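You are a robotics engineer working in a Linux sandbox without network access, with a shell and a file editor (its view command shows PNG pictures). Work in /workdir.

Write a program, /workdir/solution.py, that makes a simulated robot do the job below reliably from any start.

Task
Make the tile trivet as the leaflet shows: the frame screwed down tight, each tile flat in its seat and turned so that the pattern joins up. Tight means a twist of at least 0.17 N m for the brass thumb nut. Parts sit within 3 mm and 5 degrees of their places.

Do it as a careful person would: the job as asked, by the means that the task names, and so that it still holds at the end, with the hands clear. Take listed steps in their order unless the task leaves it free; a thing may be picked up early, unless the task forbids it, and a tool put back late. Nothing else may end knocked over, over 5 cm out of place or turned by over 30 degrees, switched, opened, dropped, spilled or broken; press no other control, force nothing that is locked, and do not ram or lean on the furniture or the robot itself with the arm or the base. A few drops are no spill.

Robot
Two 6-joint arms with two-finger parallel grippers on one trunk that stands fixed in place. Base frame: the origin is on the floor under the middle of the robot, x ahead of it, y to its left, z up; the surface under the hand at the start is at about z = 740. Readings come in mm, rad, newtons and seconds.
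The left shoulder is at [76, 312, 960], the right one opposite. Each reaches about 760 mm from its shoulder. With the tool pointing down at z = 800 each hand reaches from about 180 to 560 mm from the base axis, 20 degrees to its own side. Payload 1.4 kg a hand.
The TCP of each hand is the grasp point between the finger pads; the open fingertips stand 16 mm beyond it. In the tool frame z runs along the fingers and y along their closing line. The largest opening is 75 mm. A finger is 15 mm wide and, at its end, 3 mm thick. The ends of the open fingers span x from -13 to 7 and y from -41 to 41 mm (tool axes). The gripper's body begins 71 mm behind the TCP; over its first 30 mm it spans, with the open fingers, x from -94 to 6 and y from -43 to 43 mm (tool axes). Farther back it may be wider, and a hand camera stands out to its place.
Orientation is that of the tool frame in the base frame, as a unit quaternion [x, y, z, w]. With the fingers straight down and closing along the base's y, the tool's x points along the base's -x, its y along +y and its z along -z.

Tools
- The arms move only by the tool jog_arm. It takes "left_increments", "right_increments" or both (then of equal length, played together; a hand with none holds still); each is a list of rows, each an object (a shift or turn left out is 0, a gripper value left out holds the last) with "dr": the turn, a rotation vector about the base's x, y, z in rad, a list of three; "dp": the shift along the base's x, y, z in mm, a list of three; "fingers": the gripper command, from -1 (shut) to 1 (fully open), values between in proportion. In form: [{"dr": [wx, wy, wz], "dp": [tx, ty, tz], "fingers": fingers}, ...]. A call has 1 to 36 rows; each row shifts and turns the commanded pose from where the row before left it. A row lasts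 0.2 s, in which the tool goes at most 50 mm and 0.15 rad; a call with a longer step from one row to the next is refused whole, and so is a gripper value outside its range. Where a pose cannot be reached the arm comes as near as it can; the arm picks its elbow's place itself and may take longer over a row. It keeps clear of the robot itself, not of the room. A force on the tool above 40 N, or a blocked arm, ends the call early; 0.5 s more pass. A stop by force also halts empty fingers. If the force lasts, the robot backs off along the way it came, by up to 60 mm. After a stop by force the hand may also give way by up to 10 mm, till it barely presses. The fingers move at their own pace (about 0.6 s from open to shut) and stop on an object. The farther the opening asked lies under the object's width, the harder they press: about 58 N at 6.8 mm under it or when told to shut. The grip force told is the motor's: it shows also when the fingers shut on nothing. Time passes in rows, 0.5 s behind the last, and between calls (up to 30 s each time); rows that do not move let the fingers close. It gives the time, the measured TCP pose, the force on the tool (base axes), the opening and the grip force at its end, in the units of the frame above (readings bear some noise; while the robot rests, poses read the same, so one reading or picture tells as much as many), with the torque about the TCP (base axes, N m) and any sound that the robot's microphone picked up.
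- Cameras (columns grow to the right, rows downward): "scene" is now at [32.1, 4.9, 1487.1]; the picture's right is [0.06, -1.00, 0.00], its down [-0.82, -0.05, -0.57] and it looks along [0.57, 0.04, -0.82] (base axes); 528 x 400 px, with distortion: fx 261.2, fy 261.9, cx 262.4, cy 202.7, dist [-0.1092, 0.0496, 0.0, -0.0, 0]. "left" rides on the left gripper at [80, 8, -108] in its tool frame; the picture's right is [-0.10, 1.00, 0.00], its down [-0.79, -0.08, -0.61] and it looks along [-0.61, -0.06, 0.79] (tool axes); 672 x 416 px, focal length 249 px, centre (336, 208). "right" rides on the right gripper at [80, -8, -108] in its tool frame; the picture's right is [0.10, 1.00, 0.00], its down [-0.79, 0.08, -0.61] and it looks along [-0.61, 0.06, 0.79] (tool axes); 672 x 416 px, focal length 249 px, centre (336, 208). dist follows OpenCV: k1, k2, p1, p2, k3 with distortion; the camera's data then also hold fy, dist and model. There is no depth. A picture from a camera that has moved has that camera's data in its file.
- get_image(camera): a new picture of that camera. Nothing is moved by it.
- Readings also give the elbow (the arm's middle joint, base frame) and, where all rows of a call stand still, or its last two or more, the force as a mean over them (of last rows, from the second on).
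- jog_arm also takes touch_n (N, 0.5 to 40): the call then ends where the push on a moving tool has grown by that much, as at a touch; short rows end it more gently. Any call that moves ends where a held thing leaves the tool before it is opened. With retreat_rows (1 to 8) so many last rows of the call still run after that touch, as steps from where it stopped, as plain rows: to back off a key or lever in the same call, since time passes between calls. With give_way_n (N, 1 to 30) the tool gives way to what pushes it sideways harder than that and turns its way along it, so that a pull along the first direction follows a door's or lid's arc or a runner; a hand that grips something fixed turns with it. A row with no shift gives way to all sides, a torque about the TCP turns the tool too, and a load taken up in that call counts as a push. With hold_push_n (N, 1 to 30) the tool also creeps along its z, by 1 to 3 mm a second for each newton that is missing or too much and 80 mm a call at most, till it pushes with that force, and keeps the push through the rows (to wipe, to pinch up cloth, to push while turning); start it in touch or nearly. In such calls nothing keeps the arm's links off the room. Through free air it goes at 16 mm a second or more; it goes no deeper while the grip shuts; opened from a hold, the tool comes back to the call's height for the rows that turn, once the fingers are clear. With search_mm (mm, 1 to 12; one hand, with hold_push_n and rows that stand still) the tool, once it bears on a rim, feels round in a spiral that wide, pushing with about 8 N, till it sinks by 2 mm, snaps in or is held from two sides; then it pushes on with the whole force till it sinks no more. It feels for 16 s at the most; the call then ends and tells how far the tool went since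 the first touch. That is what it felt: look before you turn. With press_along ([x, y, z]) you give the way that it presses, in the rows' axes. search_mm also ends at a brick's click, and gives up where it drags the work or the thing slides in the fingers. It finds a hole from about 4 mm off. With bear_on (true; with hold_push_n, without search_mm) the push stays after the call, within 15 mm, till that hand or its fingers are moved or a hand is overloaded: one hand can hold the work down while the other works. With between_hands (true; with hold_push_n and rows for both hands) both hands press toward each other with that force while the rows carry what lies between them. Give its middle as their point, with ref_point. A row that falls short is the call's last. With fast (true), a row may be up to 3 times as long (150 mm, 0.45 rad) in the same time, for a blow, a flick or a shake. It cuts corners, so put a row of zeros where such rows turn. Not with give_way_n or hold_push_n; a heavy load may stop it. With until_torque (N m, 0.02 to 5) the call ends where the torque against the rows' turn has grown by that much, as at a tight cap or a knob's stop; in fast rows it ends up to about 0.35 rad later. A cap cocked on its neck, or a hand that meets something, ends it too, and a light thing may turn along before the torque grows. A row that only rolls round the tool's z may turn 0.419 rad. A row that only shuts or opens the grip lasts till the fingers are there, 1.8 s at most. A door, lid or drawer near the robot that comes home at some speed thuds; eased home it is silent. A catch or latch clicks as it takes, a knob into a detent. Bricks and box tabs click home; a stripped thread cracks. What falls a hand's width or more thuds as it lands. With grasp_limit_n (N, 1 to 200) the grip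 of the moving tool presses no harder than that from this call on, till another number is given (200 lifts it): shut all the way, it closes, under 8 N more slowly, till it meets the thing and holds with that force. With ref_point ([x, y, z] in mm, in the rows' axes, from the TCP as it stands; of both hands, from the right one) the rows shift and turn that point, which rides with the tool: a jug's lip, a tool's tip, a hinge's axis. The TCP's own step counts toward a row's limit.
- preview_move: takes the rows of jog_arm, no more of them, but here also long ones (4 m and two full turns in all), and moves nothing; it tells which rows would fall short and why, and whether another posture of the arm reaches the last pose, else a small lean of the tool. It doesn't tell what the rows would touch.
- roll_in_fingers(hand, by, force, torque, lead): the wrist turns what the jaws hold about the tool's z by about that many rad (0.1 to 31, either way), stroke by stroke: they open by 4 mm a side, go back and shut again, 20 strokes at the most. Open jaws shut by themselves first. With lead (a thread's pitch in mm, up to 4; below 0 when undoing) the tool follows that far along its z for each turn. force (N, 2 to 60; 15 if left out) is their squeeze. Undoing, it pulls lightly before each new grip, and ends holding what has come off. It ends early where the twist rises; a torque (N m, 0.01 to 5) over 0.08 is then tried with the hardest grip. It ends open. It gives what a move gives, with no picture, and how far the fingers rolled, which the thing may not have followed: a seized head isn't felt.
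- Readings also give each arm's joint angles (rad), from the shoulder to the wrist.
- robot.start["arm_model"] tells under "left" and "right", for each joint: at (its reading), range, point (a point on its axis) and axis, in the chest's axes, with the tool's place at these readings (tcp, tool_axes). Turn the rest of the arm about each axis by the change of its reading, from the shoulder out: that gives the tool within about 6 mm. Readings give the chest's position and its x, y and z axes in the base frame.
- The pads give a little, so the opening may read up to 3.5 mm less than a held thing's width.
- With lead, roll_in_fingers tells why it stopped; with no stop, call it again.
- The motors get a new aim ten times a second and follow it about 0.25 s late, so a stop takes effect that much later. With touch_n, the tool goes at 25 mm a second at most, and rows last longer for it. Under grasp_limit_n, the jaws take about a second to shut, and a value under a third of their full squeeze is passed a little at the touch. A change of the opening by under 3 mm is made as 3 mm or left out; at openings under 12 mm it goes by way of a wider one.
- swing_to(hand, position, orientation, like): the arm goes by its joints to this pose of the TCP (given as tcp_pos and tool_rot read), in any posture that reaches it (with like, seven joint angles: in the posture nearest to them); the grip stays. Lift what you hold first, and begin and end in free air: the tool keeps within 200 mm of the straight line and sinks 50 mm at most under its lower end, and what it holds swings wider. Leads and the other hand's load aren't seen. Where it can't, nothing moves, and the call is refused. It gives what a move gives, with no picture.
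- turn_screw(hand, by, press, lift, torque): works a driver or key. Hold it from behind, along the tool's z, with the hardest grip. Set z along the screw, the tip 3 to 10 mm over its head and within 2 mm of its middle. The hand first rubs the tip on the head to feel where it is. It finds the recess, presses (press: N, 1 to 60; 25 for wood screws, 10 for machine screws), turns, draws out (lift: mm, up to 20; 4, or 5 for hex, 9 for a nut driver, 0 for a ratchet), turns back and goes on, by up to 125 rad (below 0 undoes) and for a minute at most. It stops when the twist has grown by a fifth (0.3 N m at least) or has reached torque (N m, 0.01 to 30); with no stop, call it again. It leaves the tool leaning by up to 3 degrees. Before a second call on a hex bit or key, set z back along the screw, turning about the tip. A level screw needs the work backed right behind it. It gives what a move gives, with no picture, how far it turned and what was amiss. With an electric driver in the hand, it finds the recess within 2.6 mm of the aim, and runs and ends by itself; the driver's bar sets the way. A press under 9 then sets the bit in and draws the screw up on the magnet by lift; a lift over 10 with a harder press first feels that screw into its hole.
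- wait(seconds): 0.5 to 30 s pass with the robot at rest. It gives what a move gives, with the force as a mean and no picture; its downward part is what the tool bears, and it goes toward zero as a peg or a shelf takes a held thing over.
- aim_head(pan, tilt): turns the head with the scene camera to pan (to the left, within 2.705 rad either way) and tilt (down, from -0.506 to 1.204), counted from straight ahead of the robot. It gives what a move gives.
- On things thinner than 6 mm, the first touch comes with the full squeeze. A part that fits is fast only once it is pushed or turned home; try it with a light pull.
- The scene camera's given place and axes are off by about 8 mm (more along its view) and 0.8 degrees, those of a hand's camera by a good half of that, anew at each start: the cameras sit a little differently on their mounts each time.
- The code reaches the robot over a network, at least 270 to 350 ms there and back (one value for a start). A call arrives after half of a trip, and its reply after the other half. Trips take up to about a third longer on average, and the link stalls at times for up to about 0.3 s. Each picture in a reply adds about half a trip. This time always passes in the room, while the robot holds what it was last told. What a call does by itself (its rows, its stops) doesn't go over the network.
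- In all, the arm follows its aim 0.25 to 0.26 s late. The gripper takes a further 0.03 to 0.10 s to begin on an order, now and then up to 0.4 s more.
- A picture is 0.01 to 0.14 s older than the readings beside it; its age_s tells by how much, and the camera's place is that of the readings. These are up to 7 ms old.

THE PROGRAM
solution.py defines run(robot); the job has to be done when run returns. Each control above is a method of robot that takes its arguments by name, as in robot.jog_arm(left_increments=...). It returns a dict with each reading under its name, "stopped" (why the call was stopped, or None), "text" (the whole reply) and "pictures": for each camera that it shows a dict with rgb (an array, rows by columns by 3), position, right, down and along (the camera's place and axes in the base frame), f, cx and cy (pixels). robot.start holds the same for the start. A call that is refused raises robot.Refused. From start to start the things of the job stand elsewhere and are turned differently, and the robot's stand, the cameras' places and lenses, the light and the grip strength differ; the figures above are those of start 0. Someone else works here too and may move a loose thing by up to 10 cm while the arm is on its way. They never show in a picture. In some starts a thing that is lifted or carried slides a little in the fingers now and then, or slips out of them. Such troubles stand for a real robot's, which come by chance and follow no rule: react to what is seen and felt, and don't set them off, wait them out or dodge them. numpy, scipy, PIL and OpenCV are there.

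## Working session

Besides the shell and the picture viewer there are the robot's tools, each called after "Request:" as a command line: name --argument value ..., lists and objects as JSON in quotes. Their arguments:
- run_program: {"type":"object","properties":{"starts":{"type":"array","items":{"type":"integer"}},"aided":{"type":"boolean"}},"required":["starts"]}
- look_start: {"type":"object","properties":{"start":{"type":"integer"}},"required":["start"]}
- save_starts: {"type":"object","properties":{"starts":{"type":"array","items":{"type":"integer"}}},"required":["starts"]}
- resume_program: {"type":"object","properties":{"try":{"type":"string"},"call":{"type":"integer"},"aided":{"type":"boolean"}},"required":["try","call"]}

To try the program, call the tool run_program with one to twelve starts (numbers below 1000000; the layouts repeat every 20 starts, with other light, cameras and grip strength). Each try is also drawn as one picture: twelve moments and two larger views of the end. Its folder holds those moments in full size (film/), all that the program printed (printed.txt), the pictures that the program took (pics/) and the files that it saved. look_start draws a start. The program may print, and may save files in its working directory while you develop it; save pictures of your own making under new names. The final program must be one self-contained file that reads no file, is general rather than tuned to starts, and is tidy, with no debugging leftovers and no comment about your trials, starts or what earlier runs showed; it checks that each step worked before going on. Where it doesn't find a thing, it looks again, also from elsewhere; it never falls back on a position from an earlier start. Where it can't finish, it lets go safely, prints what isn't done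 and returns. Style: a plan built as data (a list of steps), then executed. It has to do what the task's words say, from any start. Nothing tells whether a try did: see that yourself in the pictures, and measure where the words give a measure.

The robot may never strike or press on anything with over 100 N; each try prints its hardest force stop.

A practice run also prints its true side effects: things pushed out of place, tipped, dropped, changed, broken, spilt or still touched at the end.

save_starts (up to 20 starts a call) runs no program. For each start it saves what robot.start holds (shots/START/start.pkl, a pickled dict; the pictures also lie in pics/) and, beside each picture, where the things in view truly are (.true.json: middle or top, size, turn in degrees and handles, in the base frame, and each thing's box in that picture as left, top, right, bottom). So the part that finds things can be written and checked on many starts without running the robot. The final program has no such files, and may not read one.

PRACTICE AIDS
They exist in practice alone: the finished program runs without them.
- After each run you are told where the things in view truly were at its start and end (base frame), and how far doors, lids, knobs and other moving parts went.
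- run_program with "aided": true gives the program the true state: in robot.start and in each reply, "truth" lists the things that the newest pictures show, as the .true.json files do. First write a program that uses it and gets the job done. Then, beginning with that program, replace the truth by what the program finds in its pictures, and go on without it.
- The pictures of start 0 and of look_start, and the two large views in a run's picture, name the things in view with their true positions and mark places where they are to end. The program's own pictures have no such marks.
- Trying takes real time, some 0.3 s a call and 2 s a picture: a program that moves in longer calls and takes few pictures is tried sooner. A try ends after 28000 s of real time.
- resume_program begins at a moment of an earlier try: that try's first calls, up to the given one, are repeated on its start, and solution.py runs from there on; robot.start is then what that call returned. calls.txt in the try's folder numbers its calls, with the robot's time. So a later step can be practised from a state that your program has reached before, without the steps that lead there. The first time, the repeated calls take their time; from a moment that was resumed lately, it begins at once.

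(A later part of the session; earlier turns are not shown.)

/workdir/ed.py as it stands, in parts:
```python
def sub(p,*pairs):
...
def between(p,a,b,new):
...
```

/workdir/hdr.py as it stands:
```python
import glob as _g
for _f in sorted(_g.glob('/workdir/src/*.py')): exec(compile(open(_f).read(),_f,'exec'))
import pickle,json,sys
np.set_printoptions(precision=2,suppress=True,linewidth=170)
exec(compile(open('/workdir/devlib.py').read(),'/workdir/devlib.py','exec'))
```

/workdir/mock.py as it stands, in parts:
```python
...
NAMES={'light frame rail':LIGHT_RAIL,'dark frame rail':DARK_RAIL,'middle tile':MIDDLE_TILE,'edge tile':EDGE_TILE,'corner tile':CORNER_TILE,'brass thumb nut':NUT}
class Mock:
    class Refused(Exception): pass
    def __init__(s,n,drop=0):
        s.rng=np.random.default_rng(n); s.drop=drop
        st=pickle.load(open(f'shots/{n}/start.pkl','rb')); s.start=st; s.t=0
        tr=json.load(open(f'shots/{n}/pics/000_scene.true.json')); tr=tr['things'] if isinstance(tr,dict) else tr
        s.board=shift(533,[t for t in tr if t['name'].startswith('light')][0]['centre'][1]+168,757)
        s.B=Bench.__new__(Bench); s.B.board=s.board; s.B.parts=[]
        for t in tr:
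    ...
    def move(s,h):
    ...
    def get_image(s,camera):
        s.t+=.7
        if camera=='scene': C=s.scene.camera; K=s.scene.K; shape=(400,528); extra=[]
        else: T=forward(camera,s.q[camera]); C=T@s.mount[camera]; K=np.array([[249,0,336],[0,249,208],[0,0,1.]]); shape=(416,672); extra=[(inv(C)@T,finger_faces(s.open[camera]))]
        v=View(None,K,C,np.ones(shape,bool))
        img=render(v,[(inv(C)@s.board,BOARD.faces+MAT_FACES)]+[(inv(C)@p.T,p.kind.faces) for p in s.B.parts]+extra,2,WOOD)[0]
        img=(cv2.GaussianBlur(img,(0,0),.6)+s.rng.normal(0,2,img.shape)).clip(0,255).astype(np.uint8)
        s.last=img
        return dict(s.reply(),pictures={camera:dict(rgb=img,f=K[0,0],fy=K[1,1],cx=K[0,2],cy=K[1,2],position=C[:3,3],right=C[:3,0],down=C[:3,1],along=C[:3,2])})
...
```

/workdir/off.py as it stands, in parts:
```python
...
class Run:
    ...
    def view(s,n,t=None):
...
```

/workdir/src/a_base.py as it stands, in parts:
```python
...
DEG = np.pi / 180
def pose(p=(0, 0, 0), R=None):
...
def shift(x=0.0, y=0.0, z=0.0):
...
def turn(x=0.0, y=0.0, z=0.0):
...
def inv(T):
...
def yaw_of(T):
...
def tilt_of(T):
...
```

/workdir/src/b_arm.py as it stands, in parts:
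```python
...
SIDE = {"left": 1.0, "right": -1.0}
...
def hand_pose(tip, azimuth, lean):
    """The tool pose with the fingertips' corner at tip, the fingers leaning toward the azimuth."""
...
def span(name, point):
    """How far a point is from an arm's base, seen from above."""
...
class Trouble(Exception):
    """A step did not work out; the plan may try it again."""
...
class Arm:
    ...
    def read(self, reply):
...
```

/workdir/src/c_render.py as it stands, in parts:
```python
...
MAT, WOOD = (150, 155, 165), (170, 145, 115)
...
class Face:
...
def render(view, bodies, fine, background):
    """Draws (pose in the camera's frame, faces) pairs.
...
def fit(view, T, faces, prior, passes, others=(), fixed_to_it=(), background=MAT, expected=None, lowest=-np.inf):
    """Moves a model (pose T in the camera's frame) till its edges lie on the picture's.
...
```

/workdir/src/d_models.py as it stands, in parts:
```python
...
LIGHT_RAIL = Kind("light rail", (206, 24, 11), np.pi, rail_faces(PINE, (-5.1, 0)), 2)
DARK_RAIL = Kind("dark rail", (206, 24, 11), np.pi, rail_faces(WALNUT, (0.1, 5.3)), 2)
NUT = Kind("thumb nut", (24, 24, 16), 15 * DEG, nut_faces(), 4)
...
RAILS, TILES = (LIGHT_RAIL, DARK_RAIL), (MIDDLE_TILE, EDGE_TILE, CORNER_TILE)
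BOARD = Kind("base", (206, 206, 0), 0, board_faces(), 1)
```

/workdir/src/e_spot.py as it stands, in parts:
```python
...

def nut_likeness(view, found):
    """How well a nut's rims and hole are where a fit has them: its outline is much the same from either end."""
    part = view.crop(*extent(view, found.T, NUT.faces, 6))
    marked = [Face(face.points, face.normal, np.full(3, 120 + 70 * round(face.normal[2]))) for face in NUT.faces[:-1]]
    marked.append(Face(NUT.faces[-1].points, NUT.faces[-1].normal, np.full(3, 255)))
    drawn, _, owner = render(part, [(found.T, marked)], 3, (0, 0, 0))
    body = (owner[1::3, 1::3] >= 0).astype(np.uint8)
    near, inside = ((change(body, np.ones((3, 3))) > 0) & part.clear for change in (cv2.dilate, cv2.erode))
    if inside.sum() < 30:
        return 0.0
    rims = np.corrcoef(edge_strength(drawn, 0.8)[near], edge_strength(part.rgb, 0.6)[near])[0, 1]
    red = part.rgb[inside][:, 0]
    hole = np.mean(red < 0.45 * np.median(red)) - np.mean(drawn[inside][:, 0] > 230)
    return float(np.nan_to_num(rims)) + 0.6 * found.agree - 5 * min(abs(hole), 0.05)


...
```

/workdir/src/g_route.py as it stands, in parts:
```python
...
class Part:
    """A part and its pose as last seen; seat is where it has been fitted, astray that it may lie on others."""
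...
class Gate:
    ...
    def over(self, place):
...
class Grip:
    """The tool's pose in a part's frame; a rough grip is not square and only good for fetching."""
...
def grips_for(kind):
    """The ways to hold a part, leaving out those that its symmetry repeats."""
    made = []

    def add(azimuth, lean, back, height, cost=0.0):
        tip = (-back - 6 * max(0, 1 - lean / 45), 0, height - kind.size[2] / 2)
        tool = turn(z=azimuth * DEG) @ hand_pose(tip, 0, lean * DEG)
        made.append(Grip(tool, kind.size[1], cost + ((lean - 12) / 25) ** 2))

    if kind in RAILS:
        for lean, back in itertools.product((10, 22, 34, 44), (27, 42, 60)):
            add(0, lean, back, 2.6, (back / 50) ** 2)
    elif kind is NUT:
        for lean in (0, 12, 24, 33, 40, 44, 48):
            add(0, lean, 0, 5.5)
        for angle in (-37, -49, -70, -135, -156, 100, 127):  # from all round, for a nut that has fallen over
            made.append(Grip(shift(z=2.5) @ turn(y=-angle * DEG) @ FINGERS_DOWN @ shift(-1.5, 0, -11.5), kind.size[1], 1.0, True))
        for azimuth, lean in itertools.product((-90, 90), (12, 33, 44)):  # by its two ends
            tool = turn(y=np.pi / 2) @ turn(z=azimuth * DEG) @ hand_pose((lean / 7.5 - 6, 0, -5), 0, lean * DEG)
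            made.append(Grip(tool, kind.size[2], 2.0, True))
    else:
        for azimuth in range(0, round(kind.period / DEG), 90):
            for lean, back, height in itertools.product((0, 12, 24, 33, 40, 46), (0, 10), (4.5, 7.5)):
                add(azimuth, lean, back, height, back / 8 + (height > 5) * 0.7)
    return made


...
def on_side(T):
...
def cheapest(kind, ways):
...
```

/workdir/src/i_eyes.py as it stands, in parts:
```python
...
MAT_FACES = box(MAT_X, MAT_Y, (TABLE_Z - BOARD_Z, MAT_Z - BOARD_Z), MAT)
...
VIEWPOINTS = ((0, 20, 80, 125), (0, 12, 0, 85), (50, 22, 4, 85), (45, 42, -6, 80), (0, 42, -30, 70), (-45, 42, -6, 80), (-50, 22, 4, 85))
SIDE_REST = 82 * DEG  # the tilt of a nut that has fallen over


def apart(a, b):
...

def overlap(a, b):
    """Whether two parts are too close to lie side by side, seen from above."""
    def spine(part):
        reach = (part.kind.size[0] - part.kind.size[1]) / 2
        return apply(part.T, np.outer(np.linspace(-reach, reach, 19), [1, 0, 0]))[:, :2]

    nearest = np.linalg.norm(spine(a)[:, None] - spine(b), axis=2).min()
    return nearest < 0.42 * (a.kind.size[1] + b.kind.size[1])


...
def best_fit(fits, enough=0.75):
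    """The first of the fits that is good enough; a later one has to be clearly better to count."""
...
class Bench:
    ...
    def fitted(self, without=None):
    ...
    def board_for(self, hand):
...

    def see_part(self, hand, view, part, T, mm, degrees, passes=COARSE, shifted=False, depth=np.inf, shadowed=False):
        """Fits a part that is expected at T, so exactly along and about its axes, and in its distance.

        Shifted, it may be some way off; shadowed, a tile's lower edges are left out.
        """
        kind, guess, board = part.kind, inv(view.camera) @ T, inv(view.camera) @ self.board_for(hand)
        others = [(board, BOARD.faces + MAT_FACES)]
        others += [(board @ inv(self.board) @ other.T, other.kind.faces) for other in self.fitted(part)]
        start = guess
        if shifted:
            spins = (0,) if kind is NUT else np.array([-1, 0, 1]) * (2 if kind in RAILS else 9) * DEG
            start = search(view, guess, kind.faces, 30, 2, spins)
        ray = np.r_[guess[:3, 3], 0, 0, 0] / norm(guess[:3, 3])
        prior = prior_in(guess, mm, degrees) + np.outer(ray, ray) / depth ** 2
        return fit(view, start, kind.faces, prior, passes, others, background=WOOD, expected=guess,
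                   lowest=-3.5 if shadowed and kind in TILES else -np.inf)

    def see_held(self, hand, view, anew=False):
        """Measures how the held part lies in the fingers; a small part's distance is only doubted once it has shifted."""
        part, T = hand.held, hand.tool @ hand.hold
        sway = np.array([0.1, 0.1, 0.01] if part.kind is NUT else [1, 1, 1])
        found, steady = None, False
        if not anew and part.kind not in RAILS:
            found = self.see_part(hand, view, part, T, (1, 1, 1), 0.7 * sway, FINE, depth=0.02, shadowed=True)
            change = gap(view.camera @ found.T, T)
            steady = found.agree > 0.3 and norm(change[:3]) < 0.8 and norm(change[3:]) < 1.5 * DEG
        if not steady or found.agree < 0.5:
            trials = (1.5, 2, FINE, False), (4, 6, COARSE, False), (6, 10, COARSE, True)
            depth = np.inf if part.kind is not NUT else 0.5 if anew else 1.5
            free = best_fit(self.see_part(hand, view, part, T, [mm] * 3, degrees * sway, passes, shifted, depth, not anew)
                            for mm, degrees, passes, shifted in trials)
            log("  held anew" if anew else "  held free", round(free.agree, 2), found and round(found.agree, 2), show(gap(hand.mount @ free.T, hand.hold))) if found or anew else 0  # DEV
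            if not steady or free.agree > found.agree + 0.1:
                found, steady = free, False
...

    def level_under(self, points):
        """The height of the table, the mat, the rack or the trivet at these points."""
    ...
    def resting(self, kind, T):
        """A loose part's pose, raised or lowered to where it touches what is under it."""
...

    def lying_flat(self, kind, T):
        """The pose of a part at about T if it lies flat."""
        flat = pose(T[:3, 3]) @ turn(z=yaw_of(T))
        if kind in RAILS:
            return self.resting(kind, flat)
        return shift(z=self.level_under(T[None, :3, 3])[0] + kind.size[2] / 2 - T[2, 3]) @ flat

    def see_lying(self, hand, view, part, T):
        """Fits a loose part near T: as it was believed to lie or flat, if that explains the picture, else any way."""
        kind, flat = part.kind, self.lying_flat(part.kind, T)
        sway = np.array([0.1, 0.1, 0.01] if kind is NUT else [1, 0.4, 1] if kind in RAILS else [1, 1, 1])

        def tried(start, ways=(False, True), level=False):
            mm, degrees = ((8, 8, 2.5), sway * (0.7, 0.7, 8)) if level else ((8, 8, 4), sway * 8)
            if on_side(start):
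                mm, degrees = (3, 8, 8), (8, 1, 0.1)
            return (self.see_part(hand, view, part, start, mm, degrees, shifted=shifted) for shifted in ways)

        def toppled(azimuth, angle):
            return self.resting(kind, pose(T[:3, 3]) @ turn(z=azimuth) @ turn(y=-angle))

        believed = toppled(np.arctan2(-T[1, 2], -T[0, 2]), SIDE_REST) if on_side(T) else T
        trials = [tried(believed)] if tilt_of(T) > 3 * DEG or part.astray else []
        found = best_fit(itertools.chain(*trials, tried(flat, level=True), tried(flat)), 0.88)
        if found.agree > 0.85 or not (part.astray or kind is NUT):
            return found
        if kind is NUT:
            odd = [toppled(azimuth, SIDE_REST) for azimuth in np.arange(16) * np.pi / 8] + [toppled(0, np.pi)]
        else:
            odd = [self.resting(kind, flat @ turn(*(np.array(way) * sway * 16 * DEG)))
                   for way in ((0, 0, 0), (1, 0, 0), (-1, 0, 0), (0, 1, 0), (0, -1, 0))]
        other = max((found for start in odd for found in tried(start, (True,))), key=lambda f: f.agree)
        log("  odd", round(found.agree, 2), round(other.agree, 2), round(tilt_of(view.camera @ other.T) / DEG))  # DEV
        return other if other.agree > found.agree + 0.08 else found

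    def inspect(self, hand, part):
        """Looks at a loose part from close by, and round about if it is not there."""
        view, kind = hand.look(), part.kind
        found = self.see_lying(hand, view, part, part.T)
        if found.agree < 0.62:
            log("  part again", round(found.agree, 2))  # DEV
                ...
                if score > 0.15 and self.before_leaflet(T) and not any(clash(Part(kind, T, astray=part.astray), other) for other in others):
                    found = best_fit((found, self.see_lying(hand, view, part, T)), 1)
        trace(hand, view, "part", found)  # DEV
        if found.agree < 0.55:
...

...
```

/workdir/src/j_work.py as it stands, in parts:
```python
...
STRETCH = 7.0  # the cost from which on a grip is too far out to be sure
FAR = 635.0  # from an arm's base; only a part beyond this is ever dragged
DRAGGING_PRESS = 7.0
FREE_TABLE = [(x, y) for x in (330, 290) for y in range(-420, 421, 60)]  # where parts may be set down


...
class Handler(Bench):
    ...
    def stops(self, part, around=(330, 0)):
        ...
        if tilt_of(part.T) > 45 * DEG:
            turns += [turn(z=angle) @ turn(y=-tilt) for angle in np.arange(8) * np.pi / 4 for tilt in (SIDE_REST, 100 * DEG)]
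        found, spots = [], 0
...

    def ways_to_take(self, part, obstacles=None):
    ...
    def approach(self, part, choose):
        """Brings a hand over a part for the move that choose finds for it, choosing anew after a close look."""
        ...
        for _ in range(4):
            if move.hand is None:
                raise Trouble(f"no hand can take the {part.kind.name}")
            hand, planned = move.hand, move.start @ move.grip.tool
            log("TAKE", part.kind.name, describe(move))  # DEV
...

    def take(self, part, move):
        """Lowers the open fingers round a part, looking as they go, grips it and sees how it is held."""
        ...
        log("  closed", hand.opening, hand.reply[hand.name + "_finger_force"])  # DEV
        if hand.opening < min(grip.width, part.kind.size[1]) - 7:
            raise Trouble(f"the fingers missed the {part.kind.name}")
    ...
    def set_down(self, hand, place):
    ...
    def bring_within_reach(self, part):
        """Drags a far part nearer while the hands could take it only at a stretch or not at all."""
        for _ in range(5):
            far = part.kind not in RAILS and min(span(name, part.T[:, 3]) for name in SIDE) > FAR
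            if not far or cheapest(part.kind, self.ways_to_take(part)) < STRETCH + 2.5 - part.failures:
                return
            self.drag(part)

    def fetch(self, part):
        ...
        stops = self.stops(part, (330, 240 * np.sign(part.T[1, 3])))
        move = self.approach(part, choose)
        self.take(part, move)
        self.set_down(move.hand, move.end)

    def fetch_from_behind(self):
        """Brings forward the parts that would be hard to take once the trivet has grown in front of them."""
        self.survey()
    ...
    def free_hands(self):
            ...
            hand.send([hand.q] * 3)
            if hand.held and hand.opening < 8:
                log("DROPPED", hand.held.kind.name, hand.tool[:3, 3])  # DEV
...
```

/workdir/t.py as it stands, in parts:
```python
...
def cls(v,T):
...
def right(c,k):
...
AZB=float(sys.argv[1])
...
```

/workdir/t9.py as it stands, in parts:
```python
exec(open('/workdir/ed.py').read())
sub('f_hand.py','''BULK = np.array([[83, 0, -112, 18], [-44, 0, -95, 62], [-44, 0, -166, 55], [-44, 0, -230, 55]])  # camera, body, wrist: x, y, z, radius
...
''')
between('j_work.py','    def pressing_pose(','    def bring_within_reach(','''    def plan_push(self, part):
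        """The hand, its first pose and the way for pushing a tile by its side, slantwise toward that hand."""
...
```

View /workdir/v/o.png

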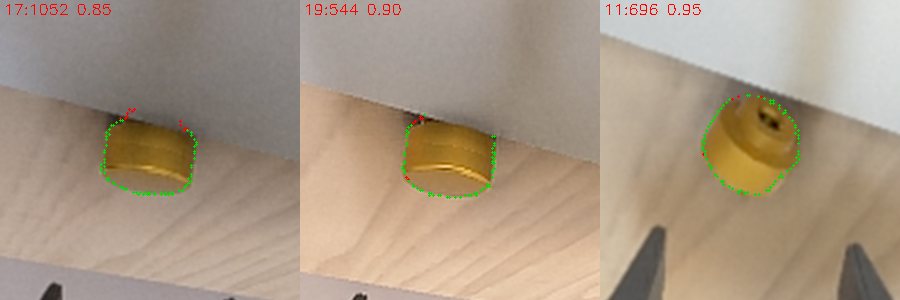

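```bash
cd /workdir && export OMP_NUM_THREADS=1 OPENBLAS_NUM_THREADS=1 && cat > /tmp/e.py <<'EOF'
exec(open('/workdir/ed.py').read())
sub('e_spot.py','def nut_likeness(view, found):','def nut_likeness(view, found, others):',
'''render(part, [(found.T, marked)], 3, (0, 0, 0))
    body = (owner[1::3, 1::3] >= 0).astype(np.uint8)''','''render(part, [(found.T, marked)] + others, 3, (0, 0, 0))
    drawn *= cv2.resize(np.float32(owner == 0), drawn.shape[1::-1], interpolation=cv2.INTER_AREA)[..., None]
    body = np.uint8(owner[1::3, 1::3] == 0)''',
'red < 0.45 * np.median(red)','red < 0.55 * np.percentile(red, 25)')
sub('i_eyes.py','''        kind, guess, board = part.kind, inv(view.camera) @ T, inv(view.camera) @ self.board_for(hand)
        others = [(board, BOARD.faces + MAT_FACES)]
        others += [(board @ inv(self.board) @ other.T, other.kind.faces) for other in self.fitted(part)]
        start = guess
''','''        kind, guess = part.kind, inv(view.camera) @ T
        start = guess
''','''fit(view, start, kind.faces, prior, passes, others, background=WOOD, expected=guess,''','''fit(view, start, kind.faces, prior, passes, self.surroundings(hand, view, part), background=WOOD, expected=guess,''',
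'''    def see_part(self''','''    def surroundings(self, hand, view, part):
        """What may hide a part in a view: the base, the mat and the other fitted parts."""
        board = inv(view.camera) @ self.board_for(hand)
        return [(board, BOARD.faces + MAT_FACES)] + [(board @ inv(self.board) @ other.T, other.kind.faces) for other in self.fitted(part)]

    def see_part(self''')
between('i_eyes.py','    def lying_flat(self','    def inspect(self','''    def lying_flat(self, kind, T):
        """The pose of a part at about T if it lies flat; a nut may do so on its side or its head."""
        if kind is NUT and T[2, 2] < 0.6:
            return self.resting(kind, toppled(T, np.arctan2(-T[1, 2], -T[0, 2]), SIDE_REST if on_side(T) else np.pi))
        flat = pose(T[:3, 3]) @ turn(z=yaw_of(T))
        if kind in RAILS:
            return self.resting(kind, flat)
        return shift(z=self.level_under(T[None, :3, 3])[0] + kind.size[2] / 2 - T[2, 3]) @ flat

    def fits_from(self, hand, view, part, start, level=False, shifts=(False, True)):
        """Fits of a loose part that begin at a pose; level, it is taken to keep that pose's tilt and height."""
        sway = SWAYS.get(part.kind, np.ones(3))
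        mm, degrees = ((8, 8, 2.5), sway * (0.7, 0.7, 8)) if level else ((8, 8, 4), sway * 8)
        if on_side(start):
            mm, degrees = (3, 8, 8), (8, 1, 0.1)
        return (self.see_part(hand, view, part, start, mm, degrees, shifted=shifted) for shifted in shifts)

    def see_lying(self, hand, view, part, T):
        """Fits a loose part near T, as it was believed to lie or flat."""
        flat = self.lying_flat(part.kind, T)
        starts = [(T, False)] if T[2, 2] > 0.6 and (tilt_of(T) > 3 * DEG or part.astray) else []
        starts += [(flat, True), (flat, False)]
        return best_fit((found for start, level in starts for found in self.fits_from(hand, view, part, start, level)), 0.88)

    def see_any_way(self, hand, view, part, T):
        """Like see_lying, but a part that has gone astray may lie aslant, and a nut may have fallen over."""
        kind, found = part.kind, self.see_lying(hand, view, part, T)
        if kind is NUT:
            rating, enough = functools.partial(nut_likeness, view, others=self.surroundings(hand, view, part)), 1.2
            ways = [(0, 0), (0, np.pi)] + [(azimuth, SIDE_REST) for azimuth in np.arange(16) * np.pi / 8]
            starts = [self.lying_flat(kind, toppled(T, *way)) for way in ways]
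        else:
            rating, enough = (lambda found: found.agree), 0.85 * part.astray
            slants = np.array([(0, 0, 0), (1, 0, 0), (-1, 0, 0), (0, 1, 0), (0, -1, 0)]) * SWAYS.get(kind, 1) * 16 * DEG
            starts = [self.resting(kind, self.lying_flat(kind, T) @ turn(*slant)) for slant in slants]
        if rating(found) >= enough:
            return found
        other = max((other for start in starts for other in self.fits_from(hand, view, part, start, shifts=(True,))), key=rating)
        log("  odd", round(rating(found), 2), round(rating(other), 2), round(tilt_of(view.camera @ other.T) / DEG))  # DEV
        return other if rating(other) > rating(found) + 0.08 else found

''')
sub('i_eyes.py','''        found = self.see_lying(hand, view, part, part.T)
        if found.agree < 0.62:''','''        found = self.see_any_way(hand, view, part, part.T)
        if found.agree < 0.62:''','best_fit((found, self.see_lying(hand, view, part, T)), 1)','best_fit((found, self.see_any_way(hand, view, part, T)), 1)',
'''SIDE_REST = 82 * DEG  # the tilt of a nut that has fallen over
''','''SIDE_REST = 82 * DEG  # the tilt of a nut that has fallen over
SWAYS = {NUT: np.array([0.1, 0.1, 0.01]), LIGHT_RAIL: np.array([1, 0.4, 1]), DARK_RAIL: np.array([1, 0.4, 1])}  # against a tile's
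''','''def overlap(a, b):''','''def toppled(T, azimuth, tilt):
    """A pose at the place of T whose foot has tipped up toward the azimuth."""
    return pose(T[:3, 3]) @ turn(z=azimuth) @ turn(y=-tilt)


def overlap(a, b):''',
'''        sway = np.array([0.1, 0.1, 0.01] if part.kind is NUT else [1, 1, 1])
''','''        sway = SWAYS[NUT] if part.kind is NUT else np.ones(3)
''')
sub('j_work.py','''            turns += [turn(z=angle) @ turn(y=-tilt) for angle''','''            turns += [toppled(np.eye(4), angle, tilt) for angle''',
'''        if hand.opening < min(grip.width, part.kind.size[1]) - 7:''','''        if hand.opening < LEAST_HOLD:''',
'''hand.held and hand.opening < 8:''','''hand.held and hand.opening < LEAST_HOLD:''',
'''DRAGGING_PRESS = 7.0
''','''DRAGGING_PRESS = 7.0
LEAST_HOLD = 8.0  # an opening under this means empty fingers
''',
'''            if move.hand is None:
                raise Trouble(f"no hand can take the {part.kind.name}")
            hand, planned''','''            if move.hand is None:
                return move
            hand, planned''',
'''        move = self.approach(part, choose)
        self.take(part, move)
        self.set_down(move.hand, move.end)
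''','''        move = self.approach(part, choose)
        if move.hand is None:
            raise Trouble(f"no hand can take the {part.kind.name}")
        self.take(part, move)
        self.set_down(move.hand, move.end)
''',
'''        move = self.approach(part, choose)
        self.shunned[move.hand, move.grip] += 1''','''        move = self.approach(part, choose)
        if move.hand is None:
            return
        self.shunned[move.hand, move.grip] += 1''',
'''        """Drags a far part nearer while the hands could take it only at a stretch or not at all."""
        for _ in range(5):
            far = part.kind not in RAILS and min(span(name, part.T[:, 3]) for name in SIDE) > FAR
            if not far or cheapest(part.kind, self.ways_to_take(part)) < STRETCH + 2.5 - part.failures:
                return
''','''        """Drags a part nearer while the hands could take it only at a stretch or not at all."""
        for _ in range(5):
            far = min(span(name, part.T[:, 3]) for name in SIDE) > FAR
            if part.kind in RAILS or cheapest(part.kind, self.ways_to_take(part)) < (STRETCH + 2.5 - part.failures if far else np.inf):
                return
''',"; only a part beyond this is ever dragged","")
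sub('g_route.py','''        for azimuth, lean in itertools.product((-90, 90), (12, 33, 44)):  # by its two ends
            tool = turn(y=np.pi / 2) @ turn(z=azimuth * DEG) @ hand_pose((lean / 7.5 - 6, 0, -5), 0, lean * DEG)
            made.append(Grip(tool, kind.size[2], 2.0, True))''','''        for azimuth, lean in itertools.product((-90, 90, -45, 45, -135, 135), (12, 33, 44)):  # by its two ends, or aslant
            tool = turn(y=np.pi / 2) @ turn(z=azimuth * DEG) @ hand_pose((lean / 7.5 - 6, 0, -5), 0, lean * DEG)
            made.append(Grip(tool, 18, 2.0, True) if abs(azimuth) == 90 else Grip(tool, 26, 4.0, True))''')
EOF
python3 /tmp/e.py; python3 build.py dev; python3 - <<'EOF'
exec(open('nutset.py').read().split("out=[]")[0])
exec(open('t.py').read().split("def cls")[1].split("for name,n,v,c,fits")[0].join(["def cls",""])); AZB=-97
bad=0
def log(*a): global last; last=a
for name,n,v,T,B,c in items:
    T=B.lying_flat(NUT,pose(T[:3,3])); part=Part(NUT,T); last=None
    f=B.see_any_way(H,v,part,T); k=cls(v,f.T)
    if not right(c,k) or last and abs(last[2]-last[1])<.25 and (c!='up' or last[3]): print(name,n,c,k,round(f.agree,2),last)
    bad+=not right(c,k)
print(bad)
EOF
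```

```text
2415 lines
031_start11 67 B -95.94247757175859 0.88 ('  odd', np.float64(1.06), np.float64(1.22), 83)
031_start31 45 up up 0.84 ('  odd', np.float64(1.09), np.float64(1.08), 1)
025_start17 653 up up 0.91 ('  odd', 1.01, 1.04, 1)
025_start17 1052 up up 0.85 ('  odd', np.float64(0.66), np.float64(0.65), 3)
025_start19 544 up up 0.93 ('  odd', np.float64(0.74), np.float64(0.78), 2)
0
```

```bash
cd /workdir && export OMP_NUM_THREADS=1 OPENBLAS_NUM_THREADS=1 && python3 - <<'EOF'
s=open('mock.py').read()
s=s.replace("class Mock:","NUT_LOOK=[Face(f.points,f.normal,f.colour*(1+.3*abs(f.normal[2]))) for f in NUT.faces]\nclass Mock:")
s=s.replace("[(inv(C)@p.T,p.kind.faces) for p in s.B.parts]","[(inv(C)@p.T,NUT_LOOK if p.kind is NUT else p.kind.faces) for p in s.B.parts]")
open('mock.py','w').write(s)
EOF
(python3 mock.py 11 0.15 2>&1 | tail -3) & (python3 mock.py 9 0.15 2>&1 | tail -3); wait; for s in 11 9; do grep -E "DRAG|odd|with.*rough|TROUBLE|MOCK|Error|CHECKPOINT put.*nut" mock/$s/log.txt | cut -c1-130 | head -40; echo; done
```

```text
Not done: put on the near right nut; tighten the near right nut; lay the middle tile; lay the far tile; lay the left tile; lay the right tile; lay the near tile; lay the far left tile; lay the far right tile; lay the near left tile; lay the near right tile; check that the tiles lie flat.
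calls 732 time 1593.5000000001517 cpu 122
11 seated 7 tight 3
Not done: put on the near right nut; tighten the near right nut; lay the middle tile; lay the far tile; lay the left tile; lay the right tile; lay the near tile; lay the far left tile; lay the far right tile; lay the near left tile; lay the near right tile; check that the tiles lie flat.
calls 813 time 1732.2000000001724 cpu 163
9 seated 7 tight 3
  56   112 MOCK hang
  79   157 MOCK drop
  81   164 TROUBLE put on the near rail : the light rail is not to be seen in the fingers 
 162   297 MOCK hang
 196   364 CHECKPOINT put on the far left nut 40
 363   728   odd 0.94 1.55 82
 363   728   with right lean-1 side90 az5 tip[-5.  -0.1 -0. ] rough to [290.   0.] cost9.3 [394.7 -399.9 751.5 | -57.5 -67.3 -67.5
 396   793 CHECKPOINT put on the far right nut 55
 540  1116   odd 0.9 1.46 82
 540  1116   with right lean100 side0 az-99 tip[ 5.2  0.  -1.2] rough to [290. -60.] cost8.5 [534.8 -483.9 751.4 | 56.6 -67.7 66.9
 574  1184 CHECKPOINT put on the near left nut 66
 672  1454 MOCK drop
 674  1462 TROUBLE put on the near right nut : the thumb nut is not to be seen in the fingers 
 684  1485   odd 0.78 0.76 0
 684  1485   odd 0.45 0.66 0
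 684  1485 TROUBLE put on the near right nut : the thumb nut is not where it was 
 694  1508   odd 0.78 0.76 0
 694  1508   odd 0.37 0.66 1
 694  1508 TROUBLE put on the near right nut : the thumb nut is not where it was 
 704  1531   odd 0.76 0.76 0
 704  1531   odd 0.47 0.69 0
 704  1531 TROUBLE put on the near right nut : the thumb nut is not where it was 
 715  1555   odd 0.78 0.77 0
 715  1555   odd 0.54 0.68 1
 715  1555 TROUBLE put on the near right nut : the thumb nut is not where it was 
 725  1578   odd 0.79 0.79 1
 725  1578   odd 0.47 0.66 0
 725  1578 TROUBLE put on the near right nut : the thumb nut is not where it was 

  42    93 DRAG edge tile [698.0 14.1 754.0 | 0.0 -0.0 152.0] [-42.4  42.4   0. ] 
  74   162 MOCK drop
  76   169 TROUBLE put on the far rail : the light rail is not to be seen in the fingers 
  93   202 MOCK drop
  95   210 TROUBLE put on the far rail : the light rail is not to be seen in the fingers 
 195   374 MOCK hang
 218   422 MOCK drop
 220   430 TROUBLE put on the far left nut : the thumb nut is not to be seen in the fingers 
 231   456   odd 0.41 0.58 81
 231   456 TROUBLE put on the far left nut : the thumb nut is not where it was 
 248   487 MOCK drop
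 250   493 TROUBLE put on the far left nut : the thumb nut is not to be seen in the fingers 
 278   545 CHECKPOINT put on the far left nut 85
 491   981 CHECKPOINT put on the far right nut 96
 635  1305 MOCK drop
 637  1313 TROUBLE put on the near left nut : the thumb nut is not to be seen in the fingers 
 665  1364 CHECKPOINT put on the near left nut 112
 754  1614   odd 0.74 0.73 1
 754  1614 TROUBLE put on the near right nut : the thumb nut is not where it was 
 764  1634   odd 0.78 0.6 81
 764  1634 TROUBLE put on the near right nut : the thumb nut is not where it was 
 774  1654   odd 0.41 0.58 81
 774  1654 TROUBLE put on the near right nut : the thumb nut is not where it was 
 785  1676   odd 0.4 0.55 82
 785  1676 TROUBLE put on the near right nut : the thumb nut is not where it was 
 795  1696   odd 0.77 0.57 81
 795  1696 TROUBLE put on the near right nut : the thumb nut is not where it was 
 805  1716   odd 0.73 0.73 0
 805  1716 TROUBLE put on the near right nut : the thumb nut is not where it was 
```

```bash
cd /workdir && ls && wc -l src/*.py solution.py && cp -r src src_bak7
```

```text
build.py
bun.pkl
bun.py
bun2.py
bun3.py
bunlib.py
cal1.pkl
calF.pkl
calib.py
cmp.py
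devlib.py
e1.py
e2.py
e3.py
e4.py
e5.py
e6.py
e7.py
ed.py
ex1.py
ex2.py
ex3.py
ex4.py
ex5.py
exlib.py
hdr.py
id.py
ins.py
kfit.py
kin.py
kin0.py
lag.py
mm.py
mock
mock.py
models0.py
mont.py
mv.py
nutcal.py
nutd.pkl
nutset.pkl
nutset.py
o1.txt
o2.txt
off.py
ov.py
pics
runs
shots
solution.py
src
src_bak5
src_bak6
start0
t.py
t2.py
t3.py
t4.py
t5.py
t6.py
t7.py
t8.py
t9.py
tr.py
v
walls.py
zoom.py
zz.py
    88 src/a_base.py
   292 src/b_arm.py
   375 src/c_render.py
   120 src/d_models.py
    89 src/e_spot.py
   123 src/f_hand.py
   229 src/g_route.py
    33 src/h_plan.py
   348 src/i_eyes.py
   588 src/j_work.py
    50 src/k_run.py
  2415 solution.py
  4750 total
```

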